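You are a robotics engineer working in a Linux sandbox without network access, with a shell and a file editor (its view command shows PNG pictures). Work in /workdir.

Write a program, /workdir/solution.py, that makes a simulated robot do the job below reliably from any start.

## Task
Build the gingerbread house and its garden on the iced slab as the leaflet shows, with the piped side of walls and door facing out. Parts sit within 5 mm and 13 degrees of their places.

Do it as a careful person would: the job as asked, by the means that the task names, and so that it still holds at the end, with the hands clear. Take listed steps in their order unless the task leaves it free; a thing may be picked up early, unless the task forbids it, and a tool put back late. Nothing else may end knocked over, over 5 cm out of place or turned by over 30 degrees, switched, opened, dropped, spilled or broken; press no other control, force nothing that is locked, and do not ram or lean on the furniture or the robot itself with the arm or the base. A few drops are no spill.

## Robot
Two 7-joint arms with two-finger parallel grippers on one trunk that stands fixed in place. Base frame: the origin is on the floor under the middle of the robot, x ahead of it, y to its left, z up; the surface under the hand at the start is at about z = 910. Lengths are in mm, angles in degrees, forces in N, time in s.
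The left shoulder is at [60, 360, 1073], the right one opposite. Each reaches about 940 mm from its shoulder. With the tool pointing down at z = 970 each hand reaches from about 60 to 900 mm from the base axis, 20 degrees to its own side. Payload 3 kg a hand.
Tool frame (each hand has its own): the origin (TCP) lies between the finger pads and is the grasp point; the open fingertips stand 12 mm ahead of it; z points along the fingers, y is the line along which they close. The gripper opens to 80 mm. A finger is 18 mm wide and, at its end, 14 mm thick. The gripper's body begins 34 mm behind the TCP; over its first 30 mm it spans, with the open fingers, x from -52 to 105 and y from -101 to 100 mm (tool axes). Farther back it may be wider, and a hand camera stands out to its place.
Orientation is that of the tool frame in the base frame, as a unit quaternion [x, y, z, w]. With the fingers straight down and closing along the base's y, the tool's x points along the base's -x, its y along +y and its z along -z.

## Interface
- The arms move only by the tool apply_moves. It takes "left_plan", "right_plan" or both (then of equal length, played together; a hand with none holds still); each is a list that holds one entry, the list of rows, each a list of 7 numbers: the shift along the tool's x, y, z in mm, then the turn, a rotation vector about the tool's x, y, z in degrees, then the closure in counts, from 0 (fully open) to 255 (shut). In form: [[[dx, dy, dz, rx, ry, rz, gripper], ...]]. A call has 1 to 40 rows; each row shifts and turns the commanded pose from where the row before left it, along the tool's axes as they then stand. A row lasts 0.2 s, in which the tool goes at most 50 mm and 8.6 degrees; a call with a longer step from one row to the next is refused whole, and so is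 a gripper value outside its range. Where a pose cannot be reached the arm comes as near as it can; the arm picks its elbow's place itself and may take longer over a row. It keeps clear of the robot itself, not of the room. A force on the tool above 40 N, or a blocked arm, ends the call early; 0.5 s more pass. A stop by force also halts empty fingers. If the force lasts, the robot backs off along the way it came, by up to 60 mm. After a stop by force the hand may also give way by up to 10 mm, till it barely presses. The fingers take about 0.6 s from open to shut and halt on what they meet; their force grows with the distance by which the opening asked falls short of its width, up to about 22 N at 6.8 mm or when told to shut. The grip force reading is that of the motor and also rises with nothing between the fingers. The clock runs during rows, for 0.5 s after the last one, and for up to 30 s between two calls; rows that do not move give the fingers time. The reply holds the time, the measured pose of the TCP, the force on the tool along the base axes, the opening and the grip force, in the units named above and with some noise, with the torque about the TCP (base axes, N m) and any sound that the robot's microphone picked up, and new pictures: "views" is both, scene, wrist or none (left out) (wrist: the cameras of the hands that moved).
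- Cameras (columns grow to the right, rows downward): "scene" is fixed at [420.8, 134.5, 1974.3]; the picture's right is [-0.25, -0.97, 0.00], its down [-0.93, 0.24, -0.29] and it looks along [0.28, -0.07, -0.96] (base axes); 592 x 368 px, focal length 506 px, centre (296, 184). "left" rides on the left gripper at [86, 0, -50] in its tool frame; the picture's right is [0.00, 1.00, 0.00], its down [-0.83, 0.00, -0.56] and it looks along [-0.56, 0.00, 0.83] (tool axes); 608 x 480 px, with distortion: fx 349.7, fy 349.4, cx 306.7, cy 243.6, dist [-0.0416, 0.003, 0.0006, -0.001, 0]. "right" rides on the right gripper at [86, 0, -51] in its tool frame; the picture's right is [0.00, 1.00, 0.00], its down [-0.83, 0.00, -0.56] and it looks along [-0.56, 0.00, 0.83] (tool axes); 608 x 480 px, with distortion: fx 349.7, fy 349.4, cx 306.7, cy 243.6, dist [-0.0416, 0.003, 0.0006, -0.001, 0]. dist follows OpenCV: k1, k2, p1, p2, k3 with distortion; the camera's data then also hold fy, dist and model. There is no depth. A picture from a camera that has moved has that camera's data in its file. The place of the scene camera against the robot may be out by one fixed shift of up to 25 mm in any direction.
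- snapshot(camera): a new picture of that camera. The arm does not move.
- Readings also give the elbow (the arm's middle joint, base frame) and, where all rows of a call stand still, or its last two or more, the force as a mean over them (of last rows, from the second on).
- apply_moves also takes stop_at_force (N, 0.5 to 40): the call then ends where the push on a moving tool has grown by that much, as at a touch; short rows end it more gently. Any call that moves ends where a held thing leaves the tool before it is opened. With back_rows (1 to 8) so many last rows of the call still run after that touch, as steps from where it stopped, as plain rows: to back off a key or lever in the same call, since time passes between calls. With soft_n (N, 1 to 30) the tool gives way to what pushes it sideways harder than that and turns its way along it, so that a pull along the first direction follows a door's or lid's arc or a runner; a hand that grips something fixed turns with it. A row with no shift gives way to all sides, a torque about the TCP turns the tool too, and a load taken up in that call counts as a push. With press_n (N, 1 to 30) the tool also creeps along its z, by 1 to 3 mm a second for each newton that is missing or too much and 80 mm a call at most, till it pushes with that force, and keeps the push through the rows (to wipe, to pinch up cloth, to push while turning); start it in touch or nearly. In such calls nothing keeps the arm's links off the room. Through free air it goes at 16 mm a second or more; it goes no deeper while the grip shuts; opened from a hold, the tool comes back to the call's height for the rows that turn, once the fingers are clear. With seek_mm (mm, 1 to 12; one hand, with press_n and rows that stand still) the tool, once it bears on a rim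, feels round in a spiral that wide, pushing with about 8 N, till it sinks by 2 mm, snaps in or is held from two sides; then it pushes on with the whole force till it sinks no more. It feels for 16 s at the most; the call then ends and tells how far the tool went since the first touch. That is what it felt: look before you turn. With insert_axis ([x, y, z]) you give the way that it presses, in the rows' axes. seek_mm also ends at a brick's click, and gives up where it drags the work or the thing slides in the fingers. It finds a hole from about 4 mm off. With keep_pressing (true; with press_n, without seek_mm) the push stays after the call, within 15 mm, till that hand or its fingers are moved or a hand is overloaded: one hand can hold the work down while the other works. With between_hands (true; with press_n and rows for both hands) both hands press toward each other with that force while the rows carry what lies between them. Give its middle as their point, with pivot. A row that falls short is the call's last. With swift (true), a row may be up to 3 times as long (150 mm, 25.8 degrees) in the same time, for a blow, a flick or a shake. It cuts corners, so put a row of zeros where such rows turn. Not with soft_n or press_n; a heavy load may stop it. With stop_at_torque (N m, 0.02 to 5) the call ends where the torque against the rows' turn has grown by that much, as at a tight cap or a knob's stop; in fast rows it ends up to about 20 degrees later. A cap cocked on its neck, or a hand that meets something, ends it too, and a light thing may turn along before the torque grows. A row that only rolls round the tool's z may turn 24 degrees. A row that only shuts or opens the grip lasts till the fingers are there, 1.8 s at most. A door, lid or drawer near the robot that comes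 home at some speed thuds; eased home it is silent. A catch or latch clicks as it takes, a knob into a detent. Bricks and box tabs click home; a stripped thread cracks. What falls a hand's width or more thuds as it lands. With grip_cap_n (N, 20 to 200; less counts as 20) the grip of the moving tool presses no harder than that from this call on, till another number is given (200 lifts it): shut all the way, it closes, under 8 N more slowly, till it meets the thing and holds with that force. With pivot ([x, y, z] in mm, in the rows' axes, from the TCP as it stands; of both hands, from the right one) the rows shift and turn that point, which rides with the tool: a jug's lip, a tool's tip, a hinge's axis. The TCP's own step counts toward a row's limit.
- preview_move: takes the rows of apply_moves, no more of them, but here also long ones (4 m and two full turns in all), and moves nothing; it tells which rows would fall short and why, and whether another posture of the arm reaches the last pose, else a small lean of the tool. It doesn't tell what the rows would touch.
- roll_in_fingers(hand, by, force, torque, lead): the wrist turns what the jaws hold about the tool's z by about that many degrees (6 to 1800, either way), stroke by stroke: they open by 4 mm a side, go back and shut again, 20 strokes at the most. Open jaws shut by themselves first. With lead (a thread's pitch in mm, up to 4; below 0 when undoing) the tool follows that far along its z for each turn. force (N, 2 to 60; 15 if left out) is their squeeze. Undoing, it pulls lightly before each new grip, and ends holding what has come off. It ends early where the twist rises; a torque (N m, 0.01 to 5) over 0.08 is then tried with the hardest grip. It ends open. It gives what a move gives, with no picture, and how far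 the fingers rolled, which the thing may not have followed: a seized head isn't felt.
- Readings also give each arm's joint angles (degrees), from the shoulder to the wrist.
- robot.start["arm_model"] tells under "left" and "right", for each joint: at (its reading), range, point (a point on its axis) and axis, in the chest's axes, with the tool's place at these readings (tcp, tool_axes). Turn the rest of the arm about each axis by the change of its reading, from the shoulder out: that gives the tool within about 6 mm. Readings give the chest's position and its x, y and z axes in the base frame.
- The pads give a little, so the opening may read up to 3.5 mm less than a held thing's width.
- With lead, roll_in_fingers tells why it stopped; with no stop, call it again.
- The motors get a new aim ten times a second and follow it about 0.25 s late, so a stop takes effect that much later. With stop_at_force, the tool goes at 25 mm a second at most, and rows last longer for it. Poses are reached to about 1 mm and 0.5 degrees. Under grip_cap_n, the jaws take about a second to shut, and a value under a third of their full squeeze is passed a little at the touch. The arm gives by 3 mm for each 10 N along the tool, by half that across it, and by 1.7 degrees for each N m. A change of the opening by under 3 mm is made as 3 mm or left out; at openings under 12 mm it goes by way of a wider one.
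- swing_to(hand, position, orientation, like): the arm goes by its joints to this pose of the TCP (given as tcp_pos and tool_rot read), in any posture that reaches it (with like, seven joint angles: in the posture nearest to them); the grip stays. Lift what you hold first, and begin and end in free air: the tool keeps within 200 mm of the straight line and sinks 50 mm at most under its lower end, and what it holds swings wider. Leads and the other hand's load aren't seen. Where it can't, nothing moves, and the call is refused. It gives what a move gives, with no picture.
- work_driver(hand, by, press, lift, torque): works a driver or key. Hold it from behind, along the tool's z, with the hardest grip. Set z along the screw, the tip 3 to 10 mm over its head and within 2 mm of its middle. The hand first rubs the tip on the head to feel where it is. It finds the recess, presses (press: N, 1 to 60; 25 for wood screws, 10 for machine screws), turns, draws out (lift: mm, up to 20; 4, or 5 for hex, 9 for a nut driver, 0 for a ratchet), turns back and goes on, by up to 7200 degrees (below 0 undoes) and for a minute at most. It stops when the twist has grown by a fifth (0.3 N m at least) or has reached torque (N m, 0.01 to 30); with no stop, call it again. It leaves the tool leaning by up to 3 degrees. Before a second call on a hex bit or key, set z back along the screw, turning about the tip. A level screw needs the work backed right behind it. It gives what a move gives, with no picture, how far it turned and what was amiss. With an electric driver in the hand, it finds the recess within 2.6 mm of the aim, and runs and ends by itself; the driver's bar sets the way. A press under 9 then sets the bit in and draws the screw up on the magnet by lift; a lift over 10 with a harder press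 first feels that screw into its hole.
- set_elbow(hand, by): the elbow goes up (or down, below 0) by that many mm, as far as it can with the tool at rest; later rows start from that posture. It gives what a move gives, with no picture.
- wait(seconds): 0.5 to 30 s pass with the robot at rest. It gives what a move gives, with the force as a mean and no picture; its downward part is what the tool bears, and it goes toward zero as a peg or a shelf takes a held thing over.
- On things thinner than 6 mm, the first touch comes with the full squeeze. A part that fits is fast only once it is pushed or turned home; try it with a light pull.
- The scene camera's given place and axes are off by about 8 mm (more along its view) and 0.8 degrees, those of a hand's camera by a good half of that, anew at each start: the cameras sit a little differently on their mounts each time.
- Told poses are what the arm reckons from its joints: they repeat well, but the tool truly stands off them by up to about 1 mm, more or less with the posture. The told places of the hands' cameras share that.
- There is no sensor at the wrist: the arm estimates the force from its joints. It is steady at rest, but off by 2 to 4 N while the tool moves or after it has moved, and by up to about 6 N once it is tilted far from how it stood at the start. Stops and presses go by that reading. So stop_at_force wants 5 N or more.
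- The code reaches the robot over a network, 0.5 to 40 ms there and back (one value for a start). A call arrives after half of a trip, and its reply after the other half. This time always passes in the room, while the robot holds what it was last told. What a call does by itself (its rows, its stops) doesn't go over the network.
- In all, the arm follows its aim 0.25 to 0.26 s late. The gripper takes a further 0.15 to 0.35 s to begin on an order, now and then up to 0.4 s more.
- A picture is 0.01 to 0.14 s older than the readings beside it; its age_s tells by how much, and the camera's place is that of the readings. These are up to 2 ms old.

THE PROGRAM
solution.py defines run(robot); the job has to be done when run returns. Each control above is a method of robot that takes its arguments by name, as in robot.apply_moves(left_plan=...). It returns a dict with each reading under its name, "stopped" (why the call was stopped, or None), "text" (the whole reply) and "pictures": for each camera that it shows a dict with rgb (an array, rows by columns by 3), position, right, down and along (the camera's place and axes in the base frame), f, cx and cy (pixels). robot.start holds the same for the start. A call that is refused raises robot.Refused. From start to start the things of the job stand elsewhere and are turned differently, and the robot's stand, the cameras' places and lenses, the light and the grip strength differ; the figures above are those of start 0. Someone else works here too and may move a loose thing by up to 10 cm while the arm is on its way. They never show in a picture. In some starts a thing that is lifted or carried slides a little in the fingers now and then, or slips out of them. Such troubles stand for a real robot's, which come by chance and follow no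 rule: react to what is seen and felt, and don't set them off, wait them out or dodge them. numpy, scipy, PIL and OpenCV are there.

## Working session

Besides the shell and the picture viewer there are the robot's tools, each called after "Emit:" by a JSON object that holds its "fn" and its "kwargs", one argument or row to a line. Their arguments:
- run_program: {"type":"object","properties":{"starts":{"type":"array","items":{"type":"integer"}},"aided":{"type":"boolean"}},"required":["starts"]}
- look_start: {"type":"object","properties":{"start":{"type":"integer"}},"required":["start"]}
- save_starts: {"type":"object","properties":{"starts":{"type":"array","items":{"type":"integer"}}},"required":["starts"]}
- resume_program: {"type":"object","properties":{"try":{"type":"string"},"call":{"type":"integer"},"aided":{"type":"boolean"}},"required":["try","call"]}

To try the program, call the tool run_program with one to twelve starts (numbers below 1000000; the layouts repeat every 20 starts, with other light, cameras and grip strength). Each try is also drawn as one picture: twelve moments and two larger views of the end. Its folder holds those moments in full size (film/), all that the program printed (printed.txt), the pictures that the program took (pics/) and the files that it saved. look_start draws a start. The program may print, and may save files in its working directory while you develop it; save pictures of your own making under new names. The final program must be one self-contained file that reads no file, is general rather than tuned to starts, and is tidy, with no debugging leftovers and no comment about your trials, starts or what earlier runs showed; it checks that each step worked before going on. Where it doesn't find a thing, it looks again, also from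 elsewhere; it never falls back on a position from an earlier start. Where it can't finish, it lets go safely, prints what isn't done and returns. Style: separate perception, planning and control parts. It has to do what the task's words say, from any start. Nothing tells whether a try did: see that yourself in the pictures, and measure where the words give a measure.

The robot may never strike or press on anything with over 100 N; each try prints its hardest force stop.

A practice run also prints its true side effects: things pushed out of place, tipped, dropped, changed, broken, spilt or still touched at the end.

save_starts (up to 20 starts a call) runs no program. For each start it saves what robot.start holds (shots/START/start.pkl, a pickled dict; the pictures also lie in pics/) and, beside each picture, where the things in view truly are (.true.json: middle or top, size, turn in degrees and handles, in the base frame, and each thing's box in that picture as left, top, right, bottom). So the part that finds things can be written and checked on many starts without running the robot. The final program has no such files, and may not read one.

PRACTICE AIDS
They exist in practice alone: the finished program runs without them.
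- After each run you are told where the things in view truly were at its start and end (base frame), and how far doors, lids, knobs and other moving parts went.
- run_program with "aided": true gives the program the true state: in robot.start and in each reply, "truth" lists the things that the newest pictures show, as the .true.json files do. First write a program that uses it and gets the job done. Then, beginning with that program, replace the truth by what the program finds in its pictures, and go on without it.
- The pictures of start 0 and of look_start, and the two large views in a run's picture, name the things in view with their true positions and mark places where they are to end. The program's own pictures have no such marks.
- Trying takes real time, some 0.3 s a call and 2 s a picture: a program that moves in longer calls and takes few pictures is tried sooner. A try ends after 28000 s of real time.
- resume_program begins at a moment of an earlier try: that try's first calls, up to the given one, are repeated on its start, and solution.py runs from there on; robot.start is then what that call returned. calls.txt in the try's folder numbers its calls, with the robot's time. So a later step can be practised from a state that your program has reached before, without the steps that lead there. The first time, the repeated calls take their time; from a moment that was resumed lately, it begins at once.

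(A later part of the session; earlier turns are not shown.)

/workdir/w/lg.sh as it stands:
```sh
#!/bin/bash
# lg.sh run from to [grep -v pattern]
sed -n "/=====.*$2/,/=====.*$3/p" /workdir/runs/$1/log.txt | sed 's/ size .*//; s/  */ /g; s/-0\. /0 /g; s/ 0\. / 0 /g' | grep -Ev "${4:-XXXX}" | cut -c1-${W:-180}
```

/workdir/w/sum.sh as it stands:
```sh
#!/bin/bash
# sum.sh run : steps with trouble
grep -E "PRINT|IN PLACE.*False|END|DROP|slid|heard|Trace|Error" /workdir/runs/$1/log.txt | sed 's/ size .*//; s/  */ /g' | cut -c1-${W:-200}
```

Emit:
{"fn": "run_program", "kwargs": {
  "starts": [122,131,139],
  "aided": true
}}

```text
start 122: the program ran to its end; ended at 1847 s after 1134 calls; force stops 1, the hardest at 40 N; side effects: none; picture: runs/023_start122/film.png
truly, at the start (base frame, mm): iced cake slab middle [722.0, -63.0, 919.0], turned -91.0 degrees; plain gable wall middle [860.0, 339.0, 968.0], turned -84.0 degrees; star gable wall middle [815.0, 334.0, 968.0], turned -84.0 degrees; gingerbread side wall middle [770.0, 329.0, 950.0], turned -84.0 degrees; gingerbread roof panel middle [825.0, -280.0, 944.0], turned -90.0 degrees; gingerbread fence middle [681.0, 319.0, 941.0], turned -84.0 degrees; peppermint stick middle [717.0, -275.0, 953.0], turned -90.0 degrees; gingerbread side wall middle [725.0, 324.0, 950.0], turned -84.0 degrees; gingerbread roof panel middle [825.0, -365.0, 944.0], turned -90.0 degrees; gingerbread fence middle [636.0, 314.0, 941.0], turned -84.0 degrees; peppermint stick middle [717.0, -325.0, 953.0], turned -90.0 degrees; wafer roll middle [628.0, -154.0, 934.0], turned -54.0 degrees; chocolate door middle [725.0, 188.0, 947.0], turned -84.0 degrees; gingerbread chimney middle [717.0, -455.0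, 977.0], turned -90.0 degrees; green tree biscuit middle [874.0, 205.0, 956.0], turned -84.0 degrees; white tree biscuit middle [800.0, 196.0, 961.0], turned -84.0 degrees
truly, at the end (base frame, mm): iced cake slab middle [721.0, -28.0, 919.0], turned -89.0 degrees; plain gable wall middle [808.0, -27.0, 966.0], turned -89.0 degrees; star gable wall middle [724.0, -29.0, 966.0], turned -89.0 degrees; gingerbread side wall middle [765.0, 19.0, 948.0], turned -178.0 degrees; gingerbread roof panel middle [765.0, 12.0, 1003.0], turned -89.0 degrees; gingerbread fence middle [615.0, 43.0, 939.0], turned 91.0 degrees; peppermint stick middle [616.0, -4.0, 951.0], turned 80.0 degrees; gingerbread side wall middle [766.0, -74.0, 948.0], turned 1.0 degrees; gingerbread roof panel middle [767.0, -67.0, 1003.0], turned -89.0 degrees; gingerbread fence middle [618.0, -103.0, 939.0], turned -89.0 degrees; peppermint stick middle [618.0, -56.0, 951.0], turned -178.0 degrees; wafer roll middle [766.0, -28.0, 1014.0], turned 91.0 degrees; chocolate door middle [713.0, -28.0, 945.0], turned -90.0 degrees; gingerbread chimney middle [777.0, -113.0, 975.0], turned -179.0 degrees; green tree biscuit middle [684.0, 65.0, 954.0], turned -89.0 degrees; white tree biscuit middle [684.0, 65.0, 959.0], turned 1.0 degrees
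4 prints; ['Not done: push the slab back.']

start 131: the program ran to its end; ended at 1894 s after 1157 calls; force stops 0; side effects: none; picture: runs/023_start131/film.png
truly, at the start (base frame, mm): iced cake slab middle [672.0, 137.0, 919.0], turned -90.0 degrees; plain gable wall middle [799.0, 525.0, 968.0], turned -91.0 degrees; star gable wall middle [754.0, 526.0, 968.0], turned -91.0 degrees; gingerbread side wall middle [709.0, 528.0, 950.0], turned -91.0 degrees; gingerbread roof panel middle [764.0, -89.0, 944.0], turned -93.0 degrees; gingerbread fence middle [619.0, 530.0, 941.0], turned -91.0 degrees; peppermint stick middle [656.0, -78.0, 953.0], turned -93.0 degrees; gingerbread side wall middle [664.0, 529.0, 950.0], turned -91.0 degrees; gingerbread roof panel middle [760.0, -173.0, 944.0], turned -93.0 degrees; gingerbread fence middle [574.0, 531.0, 941.0], turned -91.0 degrees; peppermint stick middle [654.0, -128.0, 953.0], turned -93.0 degrees; wafer roll middle [698.0, 19.0, 934.0], turned 93.0 degrees; chocolate door middle [645.0, 394.0, 947.0], turned -91.0 degrees; gingerbread chimney middle [647.0, -258.0, 977.0], turned -93.0 degrees; green tree biscuit middle [795.0, 390.0, 956.0], turned -91.0 degrees; white tree biscuit middle [720.0, 392.0, 961.0], turned -91.0 degrees
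truly, at the end (base frame, mm): iced cake slab middle [672.0, 137.0, 919.0], turned -90.0 degrees; plain gable wall middle [759.0, 138.0, 966.0], turned -90.0 degrees; star gable wall middle [675.0, 137.0, 966.0], turned -90.0 degrees; gingerbread side wall middle [716.0, 184.0, 948.0], turned -180.0 degrees; gingerbread roof panel middle [715.0, 177.0, 1003.0], turned -89.0 degrees; gingerbread fence middle [568.0, 211.0, 939.0], turned 90.0 degrees; peppermint stick middle [567.0, 164.0, 951.0], turned -45.0 degrees; gingerbread side wall middle [716.0, 91.0, 948.0], turned 0.0 degrees; gingerbread roof panel middle [716.0, 98.0, 1003.0], turned 91.0 degrees; gingerbread fence middle [567.0, 63.0, 939.0], turned 90.0 degrees; peppermint stick middle [567.0, 112.0, 951.0], turned 139.0 degrees; wafer roll middle [717.0, 137.0, 1014.0], turned -89.0 degrees; chocolate door middle [663.0, 137.0, 945.0], turned -90.0 degrees; gingerbread chimney middle [726.0, 51.0, 975.0], turned 90.0 degrees; green tree biscuit middle [637.0, 231.0, 954.0], turned -90.0 degrees; white tree biscuit middle [636.0, 231.0, 959.0], turned 0.0 degrees
3 prints; ['The house and its garden stand.']

start 139: the program ran to its end; ended at 1688 s after 1110 calls; force stops 0; side effects: none; picture: runs/023_start139/film.png
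truly, at the start (base frame, mm): iced cake slab middle [666.0, -61.0, 919.0], turned -90.0 degrees; plain gable wall middle [782.0, 317.0, 968.0], turned -83.0 degrees; star gable wall middle [737.0, 312.0, 968.0], turned -83.0 degrees; gingerbread side wall middle [693.0, 306.0, 950.0], turned -83.0 degrees; gingerbread roof panel middle [780.0, -284.0, 944.0], turned -95.0 degrees; gingerbread fence middle [603.0, 295.0, 941.0], turned -83.0 degrees; peppermint stick middle [673.0, -270.0, 953.0], turned -95.0 degrees; gingerbread side wall middle [648.0, 301.0, 950.0], turned -83.0 degrees; gingerbread roof panel middle [773.0, -369.0, 944.0], turned -95.0 degrees; gingerbread fence middle [559.0, 290.0, 941.0], turned -83.0 degrees; peppermint stick middle [669.0, -320.0, 953.0], turned -95.0 degrees; wafer roll middle [658.0, -562.0, 916.0], turned -108.0 degrees; chocolate door middle [650.0, 165.0, 947.0], turned -83.0 degrees; gingerbread chimney middle [658.0, -450.0, 977.0], turned -95.0 degrees; green tree biscuit middle [799.0, 183.0, 956.0], turned -83.0 degrees; white tree biscuit middle [724.0, 174.0, 961.0], turned -83.0 degrees
truly, at the end (base frame, mm): iced cake slab middle [649.0, -46.0, 919.0], turned -88.0 degrees; plain gable wall middle [736.0, -43.0, 966.0], turned -89.0 degrees; star gable wall middle [652.0, -45.0, 966.0], turned -88.0 degrees; gingerbread side wall middle [692.0, 2.0, 948.0], turned -178.0 degrees; gingerbread roof panel middle [693.0, -5.0, 1003.0], turned -89.0 degrees; gingerbread fence middle [543.0, 24.0, 939.0], turned -89.0 degrees; peppermint stick middle [544.0, -23.0, 951.0], turned -14.0 degrees; gingerbread side wall middle [695.0, -90.0, 948.0], turned 2.0 degrees; gingerbread roof panel middle [696.0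, -84.0, 1003.0], turned -89.0 degrees; gingerbread fence middle [547.0, -123.0, 939.0], turned -88.0 degrees; peppermint stick middle [546.0, -74.0, 951.0], turned -62.0 degrees; wafer roll middle [693.0, -44.0, 1014.0], turned 91.0 degrees; chocolate door middle [641.0, -46.0, 945.0], turned -88.0 degrees; gingerbread chimney middle [706.0, -130.0, 975.0], turned -179.0 degrees; green tree biscuit middle [611.0, 47.0, 954.0], turned -88.0 degrees; white tree biscuit middle [611.0, 47.0, 959.0], turned 1.0 degrees
4 prints; ['The house and its garden stand.']
```

```bash
cd /workdir; for s in 122 131 139; do echo == $s; w/sum.sh 023_start$s; done; cut -d' ' -f1 w/mc1.txt | sort | uniq -c; W=220 w/lg.sh 023_start122 "check all" "XXXX" "  fit " | tail -32; tail -22 runs/023_start122/moves.txt | cut -c1-170
```

```text
== 122
[162 78s] slid slab [-88. 40. 0.] [-78.73 34.44 -0. ] -0.11305565904680845
[173 81s] slid slab [-16. 0. 0.] [-83.16 34.88 -0. ] -0.041060921097867374
[186 85s] slid rack [-24. 0. 0.] [-19.06 -6.85 -0. ] 3.269471763694289
[1084 398s] slid slab [ 64.72 -27.15 0. ] [-83.36 35.06 -0. ] 0.006132386344968317
[1090 399s] slid slab [ 64.93 -27.31 0. ] [-17.51 34.85 -0. ] 0.39683442781383454
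[1096 401s] slid slab [ 8.53 -16.98 0. ] [-9.16 35.11 -0. ] 0.8299284354921326
[1096 401s] PRINT Setback (push the slab back): it does not slide.
[1102 402s] slid slab [ 4.11 -15.76 0. ] [-6.03 35.07 -0. ] 0.9658481812178448
[1108 404s] slid slab [ 2.64 -15.36 0. ] [-3.85 35.22 -0. ] 1.122853865344487
[1114 405s] slid slab [ 1.67 -15.34 0. ] [-2.49 35.08 -0. ] 1.141656817940087
[1114 405s] PRINT Setback (push the slab back): it does not slide.
[1120 407s] slid slab [ 1.07 -15.13 0. ] [-1.95 35.24 -0. ] 1.1397162822932283
[1126 409s] slid slab [ 0.85 -15.27 0. ] [-1.71 35.15 -0. ] 1.1685251181508933
[1132 410s] slid slab [ 0.74 -15.17 0. ] [-1.44 35. -0. ] 1.1439643101719605
[1132 410s] PRINT Setback (push the slab back): it does not slide.
[1134 410s] PRINT Not done: push the slab back.
[1134 410s] END 1847.4
== 131
[955 264s] PRINT Setback (lowering the left fence): it stopped 5 mm and 0 degrees from its place.
[990 311s] IN PLACE left fence False [ 3.39 13.59] [ 3.39 -0.05 -0.01] belief-truth [-0.2 0.24 -0.01]
[990 311s] PRINT Setback (set in the left fence): it is not seen in its place after it was let go.
[1157 406s] PRINT The house and its garden stand.
[1157 406s] END 1893.9
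== 139
[125 72s] slid slab [-48. 16. 0.] [-34.43 15. -0. ] 1.8262558845877934
[137 74s] slid slab [-16. 0. 0.] [-39.76 15.16 -0. ] 1.866129284737928
[688 165s] PRINT Setback (lowering the white tree): it stopped 25 mm and 6 degrees from its place.
[695 177s] PRINT Setback (lowering the white tree): it is not seen in the fingers.
[704 177s] PRINT Setback (set in the white tree): it does not go in as it is held.
[1108 320s] slid slab [21.07 -8.03 0. ] [-17.74 15.76 -0. ] 1.6901518693729265
[1110 321s] PRINT The house and its garden stand.
[1110 321s] END 1688.2
      1 LOOP
     12 STUCK
    347 ok
[1084 396s] fit [301] slab 20/140 d[-1.37 -2.03 0 0 0 0.21]
[1084 398s] fit [301] slab 65/80 d[ 3.82 -4.61 0 0 0 -1.99]
[1084 398s] slid slab [ 64.72 -27.15 0 ] [-83.36 35.06 0 ] 0.006132386344968317
[1090 398s] fit [303] slab 14/139 d[ 1.09 -1.5 0 0 0 0.58]
[1090 399s] fit [303] slab 116/128 d[ 2.19 -4.74 0 0 0 -1.6 ]
[1090 399s] slid slab [ 64.93 -27.31 0 ] [-17.51 34.85 0 ] 0.39683442781383454
[1096 400s] fit [305] slab 18/148 d[-0.31 4.77 0 0 0 -1.62]
[1096 401s] fit [305] slab 120/133 d[ 0.1 -2.1 0 0 0 -1.17]
[1096 401s] slid slab [ 8.53 -16.98 0 ] [-9.16 35.11 0 ] 0.8299284354921326
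[1096 401s] PRINT Setback (push the slab back): it does not slide.
[1102 401s] fit [307] slab 17/147 d[-1.06 2.37 0 0 0 -1.71]
[1102 402s] fit [307] slab 121/134 d[ 0.1 0.31 0 0 0 0.97]
[1102 402s] slid slab [ 4.11 -15.76 0 ] [-6.03 35.07 0 ] 0.9658481812178448
[1108 403s] fit [309] slab 17/149 d[-0.45 2.17 0 0 0 -1.94]
[1108 404s] fit [309] slab 123/136 d[ 0 -1.24 0 0 0 -0.88]
[1108 404s] slid slab [ 2.64 -15.36 0 ] [-3.85 35.22 0 ] 1.122853865344487
[1114 404s] fit [311] slab 19/149 d[-0.37 2.17 0 0 0 -1.88]
[1114 405s] fit [311] slab 123/136 d[ 0.06 -1.5 0 0 0 -0.86]
[1114 405s] slid slab [ 1.67 -15.34 0 ] [-2.49 35.08 0 ] 1.141656817940087
[1114 405s] PRINT Setback (push the slab back): it does not slide.
[1120 406s] fit [313] slab 19/146 d[-0.64 1.86 0 0 0 -2.3 ]
[1120 407s] fit [313] slab 121/133 d[ 0.11 -1.4 0 0 0 -0.86]
[1120 407s] slid slab [ 1.07 -15.13 0 ] [-1.95 35.24 0 ] 1.1397162822932283
[1126 407s] fit [315] slab 17/147 d[-0.66 1.87 0 0 0 -2.35]
[1126 409s] fit [315] slab 121/134 d[ 0.06 -1.54 0 0 0 -0.83]
[1126 409s] slid slab [ 0.85 -15.27 0 ] [-1.71 35.15 0 ] 1.1685251181508933
[1132 409s] fit [317] slab 12/139 d[-0.33 4.37 0 0 0 -1.45]
[1132 410s] fit [317] slab 122/135 d[-0.05 0.43 0 0 0 1.14]
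[1132 410s] slid slab [ 0.74 -15.17 0 ] [-1.44 35. 0 ] 1.1439643101719605
[1132 410s] PRINT Setback (push the slab back): it does not slide.
[1134 410s] PRINT Not done: push the slab back.
[1134 410s] END 1847.4
1103 left 13 [-0.86  0.16 -0.22  0.19 -0.17  0.12] [568.4 -30.5 924.7] [-1.1  1.3  2.2] 78.3 0.1 [ 52  22 -14 118 -18  26  56] 
1105 left 8 [ 2.47 -1.78 -1.22 -0.08  0.08 -0.07] [582.6 -47.6 924.5] [-8.9  1.8  1.9] 78.3 0.0 [ 51  25 -13 113 -16  29  55] 
1106 left 4 [-3.72  1.96  1.56 -0.02 -0.25 -0.11] [566.6 -45.9 924.3] [3.2 2.5 2.9] 78.3 0.1 [ 53  23 -14 116 -18  28  57] 
1107 left 13 [ 0.48 -1.28  1.55  0.07  0.36  0.16] [ 689.2  -26.1 1146. ] [-0.7  0.2 -1.7] 78.3 0.1 [34 34 -3 60  2 81  1] 
1109 left 13 [-0.44 -0.57 -0.27  0.09 -0.28  0.06] [570.2 -31.5 924.6] [-1.4  1.4  1.6] 78.3 0.1 [ 52  22 -14 118 -18  26  56] 
1111 left 8 [ 2.39 -0.87 -1.19 -0.04  0.3  -0.03] [583.9 -46.9 924.5] [-9.6  1.6  3. ] 78.3 0.0 [ 51  25 -13 113 -16  29  54] 
1112 left 4 [-4.14  2.    1.59 -0.02 -0.34 -0.11] [568.3 -45.2 924.4] [1.9 1.2 3.1] 78.3 0.0 [ 53  23 -14 116 -18  28  57] 
1113 left 13 [ 0.04 -1.1   1.69 -0.19  0.3   0.06] [ 690.9  -26.  1145.9] [-1.6  1.1 -1.5] 78.3 0.0 [34 34 -4 59  2 82  1] 
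1115 left 13 [-0.03 -0.27 -0.74  0.26 -0.03 -0.3 ] [571.  -31.4 924.9] [-1.4  0.7 -0.4] 78.3 0.1 [ 50  22 -12 118 -19  27  56] 
1117 left 8 [ 2.24 -2.   -1.24 -0.01  0.08  0.1 ] [584.8 -48.  924.6] [-9.2  3.2  3. ] 78.3 0.0 [ 51  25 -13 113 -16  29  54] 
1118 left 4 [-3.53  1.93  1.5   0.11 -0.24 -0.02] [568.6 -46.4 924.4] [2.4 2.4 2.5] 78.3 0.1 [ 53  23 -13 116 -18  28  57] 
1119 left 13 [ 0.35 -0.94  0.76 -0.03  0.02  0.05] [ 691.4  -25.6 1146.8] [ 0.1 -0.2 -2.8] 78.3 0.1 [34 34 -3 60  2 81  1] 
1121 left 13 [ 0.05 -0.24 -0.34 -0.15  0.08  0.  ] [571.6 -31.2 924.5] [-0.9  1.7  1.6] 78.3 0.5 [ 52  22 -14 117 -18  27  56] 
1123 left 8 [ 2.51 -0.92 -1.34 -0.13  0.3   0.12] [584.8 -46.9 924.6] [-8.4  2.9  0.6] 78.3 0.0 [ 51  25 -12 112 -16  29  54] 
1124 left 4 [-2.88  1.54  0.93 -0.02 -0.34 -0.11] [567.8 -45.7 924.7] [2.2 0.5 1.1] 78.3 0.1 [ 52  23 -13 116 -18  28  57] 
1125 left 13 [-0.25 -0.12  1.61 -0.    0.13 -0.06] [ 692.7  -25.2 1146. ] [-1.6  1.  -2.2] 78.3 0.0 [33 35 -3 59  2 82  1] 
1127 left 13 [ 0.15 -0.17 -0.48  0.22  0.19  0.08] [571.7 -31.3 924.6] [-0.8  0.6  2.5] 78.3 0.2 [ 52  22 -14 117 -17  27  55] 
1129 left 8 [ 2.23 -0.76 -1.35 -0.01  0.08  0.12] [585.2 -46.8 924.7] [-8.3  1.1  0.4] 78.3 0.0 [ 51  25 -13 113 -16  29  54] 
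1130 left 4 [-2.77  0.75  0.9  -0.09 -0.25  0.13] [568.1 -46.4 924.8] [ 1.2  0.3 -0.6] 78.3 0.2 [ 53  23 -14 116 -18  28  57] 
1131 left 13 [ 1.27  1.6   0.48 -0.01  0.14 -0.31] [ 692.3  -22.9 1147. ] [-0.8  1.  -1.6] 78.3 0.0 [34 34 -4 60  2 81  1] 
1133 left 21 [-1.3   0.3   2.6   0.34 -0.23  0.34] [ 391.3  500.3 1167.4] [ 0.8 -1.2 -2.4] 78.3 0.2 [ 10 -41 -25 138 -16  80  -7] 
1134 right 2 [ 0.4   0.2   0.3  -0.    0.   -0.34] [ 389.6 -499.8 1169.7] [-0.3 -0.9  0.1] 80.1 0.0 [-25 -37   1 139   1  78 -24] 
```

View /workdir/runs/023_start122/film.png

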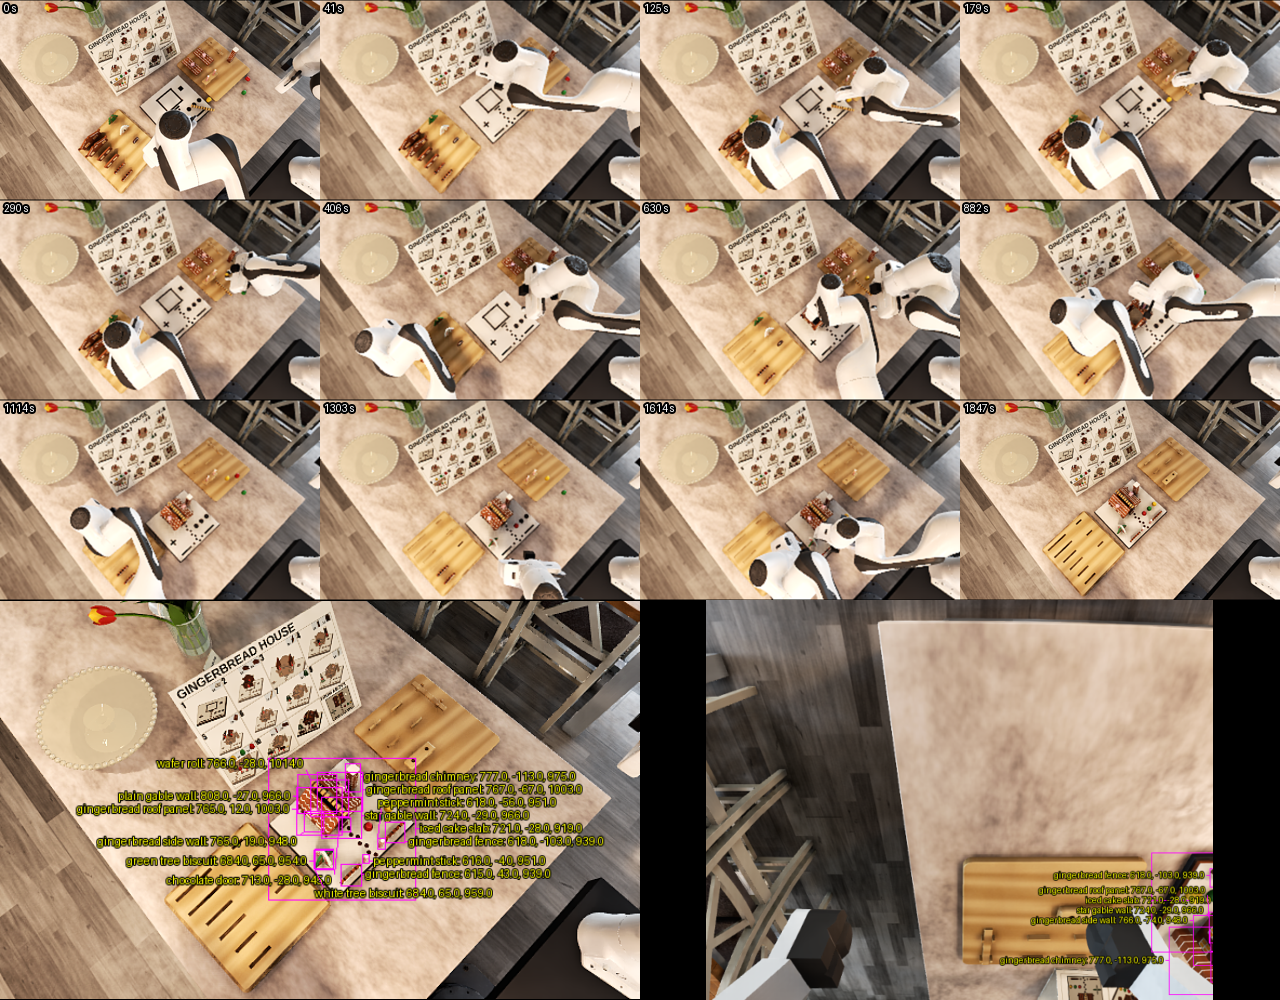

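```bash
cd /workdir; ls; ls w; wc -l src/*; ls -d */ | head -50; cat w/sum.sh w/lg.sh w/f.sh
```

```text
log.txt
moves.txt
pics
runs
shots
solution.py
src
src_ctx3
src_ctx4
src_ctx6
src_ctx8
start0
w
a.png
b.png
ba.py
ba19.pkl
base.py
build.sh
c.png
cam.py
col.pkl
dbg.py
drop1.py
drops
ds.py
e1.py
e10.py
e11.py
e12.py
e13.py
e2.py
e3.py
e4.py
e5.py
e6.py
e7.py
e8.py
e9.py
f.sh
fake.py
gains.pkl
gen.txt
he19.pkl
lg.sh
lib.py
mc.py
mc0.txt
mc1.txt
o.txt
o1.txt
o2.txt
ov.py
p19.pkl
recal.pkl
s0big.png
sc0.png
sc18.png
sc9.png
sheet.py
sub.py
sum.sh
t1.py
t10.py
t11.py
t12.py
t13.py
t14.py
t15.py
t16.py
t17.py
t18.py
t19.py
t2.py
t20.py
t21.py
t22.py
t23.py
t24.py
t25.py
t26.py
t27.py
t3.py
t30.py
t31.py
t32.py
t33.py
t34.py
t35.py
t36.py
t4.py
t5.py
t6.py
t7.py
t8.py
t9.py
top.py
v.py
x1.py
xgrip.py
   222 src/a_geometry.py
   270 src/b_kit.py
   349 src/c_vision.py
   481 src/d_planning.py
   230 src/e_control.py
   292 src/f_finding.py
   373 src/g_job.py
  2217 total
pics/
runs/
shots/
src/
src_ctx3/
src_ctx4/
src_ctx6/
src_ctx8/
start0/
w/
#!/bin/bash
# sum.sh run : steps with trouble
grep -E "PRINT|IN PLACE.*False|END|DROP|slid|heard|Trace|Error" /workdir/runs/$1/log.txt | sed 's/ size .*//; s/  */ /g' | cut -c1-${W:-200}
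#!/bin/bash
# lg.sh run from to [grep -v pattern]
sed -n "/=====.*$2/,/=====.*$3/p" /workdir/runs/$1/log.txt | sed 's/ size .*//; s/  */ /g; s/-0\. /0 /g; s/ 0\. / 0 /g' | grep -Ev "${4:-XXXX}" | cut -c1-${W:-180}
#!/bin/bash
# f.sh run lines [grep -v]
sed -n "$2p" /workdir/runs/$1/log.txt | sed 's/ size .*//; s/  */ /g; s/-0\. /0 /g; s/ 0\. / 0 /g; s/\[ /[/g; s/ \]/]/g; s/belief-truth/bt/' | grep -Ev "${3:-XXX}" | cut -c1-${W:-190}
```

```bash
cd /workdir; cat src/g_job.py
```

```text
# --------------------------------------------------------------------------------------------
# Control: taking, carrying and setting in parts, and sliding the slab and the rack
# --------------------------------------------------------------------------------------------


def persist(what, attempts, step, *arguments):
    """Does a step, again after each setback. Returns whether it worked in the end."""
    for _ in range(attempts):
        try:
            step(*arguments)
            return True
        except Setback as setback:
            print(f"Setback ({what}): {setback}.")
    return False


class Carry:
    """One part on its way as a plan's holds have it: in one hand, or passed on to the other."""

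    def __init__(self, finder, part, plan):
        self.finder, self.rig, self.world, self.part = finder, finder.rig, finder.world, part
        self.source, *self.handover, self.target = plan
        self.arm, self.grip = self.source.arm, self.source.grip

    @property
    def in_hand(self):
        """The part's pose in the tool frame. A gumdrop's slight tilt is left out, as it drops onto its foot anyway."""
        planned, local = inverse(self.grip.pose), self.part.local
        slight = self.part.kind in GUMDROP_KINDS.values() and angle_between(planned[:3, 2], local[:3, 2]) < 12
        return placed_at(local[:3, 3], planned) if slight else local

    def measure(self, doubt=0.4):
        return self.finder.measure(self.part, self.grip, self.arm, self.rig.other(self.arm), doubt)

    def find_in_hand(self):
        if not self.measure(3.0):
            raise Setback("it is not seen in the fingers")

    def still_held(self):
        """Whether the part is still in the fingers; if it has slipped out, it is taken to lie below them."""
        part = self.part
        if part.carrier is self.arm.hand and not self.arm.holds(self.grip.width):
            part.put_on(None)
            part.pose = shift(z=TABLE + 25 - part.middle[2]) @ part.pose
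        return part.carrier is self.arm.hand

    def close_on(self, hold):
        """Comes in along the fingers to a hold and closes them on the part."""
        part, arm = self.part, hold.arm
        arm.set_opening(hold.gap)
        arm.follow([hold.tool @ shift(z=-35)], 12)
        if arm.feel_way(hold.tool, 5) > 3:
            arm.back_off()
            raise Setback("the fingers met something on their way to it")
        if not arm.grasp(hold.grip.width, part.kind.squeeze):
            self.let_go(hold)
            raise Setback("the fingers find no hold on it")
        self.arm, self.grip = arm, hold.grip
        part.carrier, part.local = arm.hand, inverse(hold.grip.pose)

    def pick(self, shots):
        """Takes the part, which the pictures show, and lifts it clear."""
        part, arm, hold = self.part, self.arm, self.source
        on_part = inverse(part.pose) @ hold.part
        self.rig.make_way(arm, hold.tool)
        self.finder.confirm(part, shots, self.rig.look_from(arm, hold.tool @ shift(z=-STANDOFF)))
        hold.part = part.pose @ on_part
        self.close_on(hold)
        arm.follow([shift(z=HOVER) @ hold.tool], 5)
        if not arm.holds(hold.grip.width):
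            arm.feel_way(hold.tool, 4)
            self.let_go(hold)
            raise Setback("it does not stay in the fingers")
        if self.handover:
            self.pass_on(*self.handover)

    def pass_on(self, give, take):
        """Hands the part over to the other hand; both arms then draw apart."""
        rig, part = self.rig, self.part
        rig.withdraw(take.arm)
        rig.travel(give.arm, give.tool)
        rig.travel(take.arm, take.tool @ shift(z=-2 * STANDOFF))
        take.arm.set_opening(take.gap)
        self.find_in_hand()
        take.arm.follow([part.pose @ take.grip.pose @ shift(z=-STANDOFF)], 12)
        self.measure()
        take.part = part.pose
        self.close_on(take)
        self.let_go(give)
        give.arm.back_off()
        rig.withdraw(give.arm)
        rig.stand_by(take.arm)

    def let_go(self, hold):
        """Opens the fingers, at first only so far that the part can come to rest between them, and draws them back."""
        for gap in (min(hold.grip.width + 5, hold.gap), hold.gap):
            hold.arm.set_opening(gap)
        if self.part.carrier is hold.arm.hand:
            self.part.put_on(None)
        hold.arm.back_off()

    def set_down(self, hold):
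        """Lowers the part to a pose, or till it meets something, and lets go."""
        tool = hold.part @ inverse(self.in_hand)
        self.rig.travel(self.arm, shift(z=HOVER) @ tool)
        self.arm.feel_way(tool, 4)
        self.let_go(hold)

    def put_back(self):
        """Sets the part down where it came from, or on a free spot if it has changed hands."""
        if self.still_held():
            spots = (parking_for(self.world, self.part, rest) for rest in self.part.kind.rests[::-1])
            holds = filter(None, (spot.best_hold(self.arm, self.grip, 100) for spot in spots))
            self.set_down(self.source if self.arm is self.source.arm else next(holds, self.target))


class Insertion(Carry):
    """A carry to a part's seat, guided by the holder's camera and the other hand's."""

    def __init__(self, finder, part, plan):
        super().__init__(finder, part, plan)
        self.watcher = self.rig.other(self.target.arm)
        self.goal = inverse(self.world.slab.pose) @ self.target.part

    def tool_for(self, offset):
        """The tool's pose that holds the part at an offset from its goal on the slab."""
        return self.world.slab.pose @ shift(*offset) @ self.goal @ inverse(self.in_hand)

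    def watching_pose(self, hover):
        """Where the other camera best sees the part go in, clear of the holder's way to a point over the seat."""
        rig, part = self.rig, self.part
        tools = [self.tool_for(stage) for stage in part.stages]
        sights = [(Thing(part.name, part.shape, part.colours, tool @ part.local),
                   [*self.world.scene(part), Thing("hand", self.arm.hand.shape, pose=tool)],
                   (tool @ CAMERA_IN_TOOL)[:3, 3]) for tool in tools]
        path = np.concatenate([rig.path_to(self.arm, self.tool_for(hover))[::-3], tools])
        views = rig.viewpoints(self.watcher, sights[-1][0].middle, (230, 280, 340), path)
        return views.best_for(sights, self.watcher.pose)

    def approach(self):
        """Posts the other camera, checks the slab with it, and takes the part over its seat."""
        rig, hover = self.rig, self.part.stages[0] + HOVER * UP
        for _ in range(3):
            try:
                post = self.watching_pose(hover)
            except Setback:
                rig.stand_by(self.arm)
                post = self.watching_pose(hover)
            if self.finder.follow_slab([rig.look_from(self.watcher, post)]) < 10:
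                rig.travel(self.arm, self.tool_for(hover))
                rig.travel(self.watcher, post)
                return
        raise Setback("the slab does not stay in one place")

    def line_up(self, offset):
        """Brings the part exactly to an offset from its goal, as both cameras see it."""
        around = Surroundings(self.world, self.part, self.part.pose[None])
        for tolerance in (2.5, 5, 8, 12):
            if around.room(self.tool_for((0, 0, 0)), self.target.gap) < -1:
                raise Setback("it has slid so far in the fingers that the hand has no room")
            tool = self.tool_for(offset)
            self.arm.settle(tool, self.part.local[:3, 3])
            self.measure()
            if stride(tool, self.tool_for(offset)) < tolerance:
                self.arm.settle(self.tool_for(offset), self.part.local[:3, 3])
                return
        raise Setback("it does not hold still in the fingers")

    def lower(self):
        """Takes the part over its seat and down into it, till it bears lightly on it."""
        part, arm = self.part, self.arm
        if not self.still_held():
            return
        self.approach()
        self.find_in_hand()
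        for stage, onward in itertools.pairwise([*part.stages, -UP]):
            self.line_up(stage)
            if arm.feel_way(self.tool_for(onward)) > 4:
                break
        self.measure()
        distance, angle = misfit(part, self.world.slab.pose @ self.goal)
        if distance > 3 or np.radians(angle) * part.shape.radius > 6:
            arm.follow([shift(z=HOVER) @ arm.pose], 5)
            raise Setback(f"it stopped {distance:.0f} mm and {angle:.0f} degrees from its place")

    def set_in(self):
        part = self.part
        lowered = persist(f"lowering the {part.name}", 2, self.lower)
        if not self.still_held():
            raise Setback("it slipped out of the fingers")
        if not lowered:
            raise Setback("it does not go in as it is held")
        self.let_go(self.target)
        part.pose = self.world.slab.pose @ part.seat
        if not self.finder.in_place(part, [self.rig.shot(self.watcher), self.rig.look_from(self.arm, self.arm.pose)]):
            raise Setback("it is not seen in its place after it was let go")


class Slider:
    """Slides the slab or the rack over the table with the left hand, and keeps count of how far."""

    def __init__(self, finder, tray):
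        self.finder, self.rig, self.world, self.tray = finder, finder.rig, finder.world, tray
        self.arm, self.moved = self.rig.left, np.zeros(3)

    def relocate(self, move):
        """Finds the tray again after it was meant to slide by a move."""
        tray, before = self.tray, self.tray.middle
        tray.pose = shift(*move) @ tray.pose
        self.finder.refind(tray, self.arm)
        self.moved += tray.middle - before

    def draw_near(self, farthest, reach, handle):
        """Draws the tray, under two fingertips on a handle point, till its farthest point is within reach."""
        tray, arm = self.tray, self.arm
        for _ in range(3):
            others = [thing for thing in self.world.scene(tray) if thing.carrier is not tray]
            move = plan_draw(tray, arm.shoulder, farthest, reach, others)
            if np.linalg.norm(move) < 15:
                return
            tool = tray.pose @ shift(*handle) @ DOWN @ shift(z=-FINGERTIP)
            self.rig.make_way(arm, shift(*move) @ tool)
            self.rig.look_from(arm, shift(z=HOVER) @ tool)
            arm.press(shift(z=-4) @ tool)
            arm.play(paced([arm.pose, shift(*move + 6 * unit(move)) @ arm.pose], 6))
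            arm.play(paced([arm.pose, shift(z=HOVER + 10) @ arm.pose], 10))
            self.relocate(move)

    def push_back(self):
        """Pushes the slab by its front edge to near where it stood."""
        slab, arm = self.tray, self.arm
        for _ in range(3):
            if np.linalg.norm(self.moved) < 35:
                return
            move = 20 * unit(self.moved) - self.moved
            tool = slab.pose @ shift(-166.5, 0, -12) @ turn(y=160) @ shift(9, 0, -FINGERTIP)
            ahead = slab.pose[:3, 0]
            self.rig.look_from(arm, shift(*-15 * ahead) @ tool)
            arm.play(paced([arm.pose, tool, shift(*move) @ tool], 4), stop_at_force=25)
            arm.play(paced([arm.pose, shift(*-20 * ahead) @ arm.pose], 6))
            self.relocate(move)
        raise Setback("it does not slide")


# --------------------------------------------------------------------------------------------
# The job
# --------------------------------------------------------------------------------------------


class Builder:
    """Carries out the leaflet's steps in their order, and tries again where one does not work."""

    def __init__(self, robot):
        self.world = world = World()
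        self.rig = Rig(robot, world)
        self.finder = Finder(self.rig)
        self.slab, self.rack = Slider(self.finder, world.slab), Slider(self.finder, world.rack)
        self.mishap = False

    def steps(self):
        parts = self.world.parts
        loose = [part for part in parts if part.home is None]
        return [("look round", self.finder.survey),
                *[(f"find the {part.name}", self.finder.locate, part) for part in loose],
                *[(f"ready the {part.name}", self.ready, part) for part in loose],
                ("draw the slab near", self.slab.draw_near, (42, 0, 0), 765, (-128, 0, 0)),
                ("draw the rack near", self.rack.draw_near, (0, 0, 0), 780, (-215, -135, 8)),
                *[(f"set in the {part.name}", self.add, part) for part in parts],
                ("check all parts", self.review, parts)]

    def build(self):
        steps = self.steps()
        while steps and persist(steps[0][0], 6, *steps[0][1:]):
            steps.pop(0)
        clearing_up = [("push the slab back", self.slab.push_back),
                       *[(f"take the {arm.side} hand away", self.rig.withdraw, arm) for arm in self.rig.arms]]
        steps += [step for step in clearing_up if not persist(step[0], 3, *step[1:])]
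        print("Not done: " + "; ".join(step[0] for step in steps) + "." if steps else "The house and its garden stand.")

    @contextlib.contextmanager
    def holding(self, carry, shots):
        """Picks a part up, and puts it back if it is still in the hand afterwards."""
        try:
            carry.pick(shots)
            yield
        finally:
            persist(f"put the {carry.part.name} back", 3, carry.put_back)

    def plan(self, part, target):
        """The holds that take a part to a target: with one hand if that is possible, else with both."""
        source, spot = source_of(self.world, part), apply(self.world.slab.pose, (-200, 0, 100))
        arms, grips = self.rig.arms, part.kind.grips + spare_grips(part)
        return (plan_transfer(arms, part.kind.grips, source, target, 12) or plan_transfer(arms, grips, source, target)
                or plan_handover(arms, grips, source, target, spot, self.rig.heights(22)))

    def rearrange(self, part, shots, beside_slab=False):
        """Makes a part easier to take: sets it down on a free spot, or else drags it into the open."""
        rests = [rest for rest in part.kind.rests if resting_height(part.shape, rest) < 15]
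        plan = next(filter(None, (self.plan(part, parking_for(self.world, part, rest, beside_slab)) for rest in rests)), None)
        if plan:
            carry = Carry(self.finder, part, plan)
            with self.holding(carry, shots):
                carry.set_down(carry.target)
        else:
            self.drag(part, shots)

    def drag(self, part, shots):
        """Drags a part under the shut fingertips, which bear only very lightly on a soft one."""
        plan = plan_drag(self.rig.arms, self.world, part)
        if not plan:
            raise Setback("no hand can take it as it lies")
        arm, tool, move = plan
        self.rig.make_way(arm, shift(*move) @ tool)
        self.finder.confirm(part, shots, self.rig.look_from(arm, shift(z=STANDOFF) @ tool))
        arm.set_opening(0)
        arm.follow([shift(z=10) @ tool], 10)
        arm.feel_way(shift(z=-1.2 if part.kind.squeeze else -3) @ tool)
        part.put_on(None)
        part.pose = shift(*move) @ part.pose
        arm.play(paced([arm.pose, shift(*move) @ arm.pose], 6), stop_at_force=15)
        arm.follow([shift(z=30) @ arm.pose], 10)

    def ready(self, part):
        """Sees to it that a loose part is out of the slab's way and, if it is a gumdrop, on its foot."""
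        for _ in range(3):
            upright = part.known and (part.kind is WAFERS or part.pose[2, 2] > 0.9)
            if upright and not in_slabs_way(self.world, apply(part.pose, part.shape.corners)):
                return
            self.rearrange(part, self.finder.locate(part), beside_slab=True)
            self.finder.locate(part)
        raise Setback("it does not come to rest as wanted")

    def add(self, part):
        """Sets in the next part. After a mishap with it, those that stood already are checked first."""
        earlier = self.world.parts[:self.world.parts.index(part)]
        if self.mishap and earlier:
            self.finder.locate(part)
            self.review(earlier)
        self.mishap = True
        self.install(part)
        self.mishap = False

    def install(self, part):
        """Brings a part to its seat from wherever it is, in several goes if it lies awkwardly."""
        slab = self.world.slab
        for _ in range(3):
            shots = self.finder.locate(part)
            if seated(part, slab):
                part.put_on(slab)
                return
            plan = self.plan(part, seat_of(self.world, part))
            if plan:
                insertion = Insertion(self.finder, part, plan)
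                with self.holding(insertion, shots):
                    insertion.set_in()
                return
            self.rearrange(part, shots)
        raise Setback("no hand can take it to its place")

    def review(self, parts):
        """Looks at the work from all round, and sets in again those of some parts that are out of place."""
        slab = self.world.slab
        shots = [self.rig.look_at(arm, slab.middle + 20 * UP, 280, *side)
                 for arm in self.rig.arms for side in ((-50, 50), (0, 45), (50, 50))]
        self.finder.follow_slab(shots)
        for part in [part for part in parts if not (part.known and self.finder.in_place(part, shots))]:
            self.install(part)


def run(robot):
    Builder(robot).build()
```

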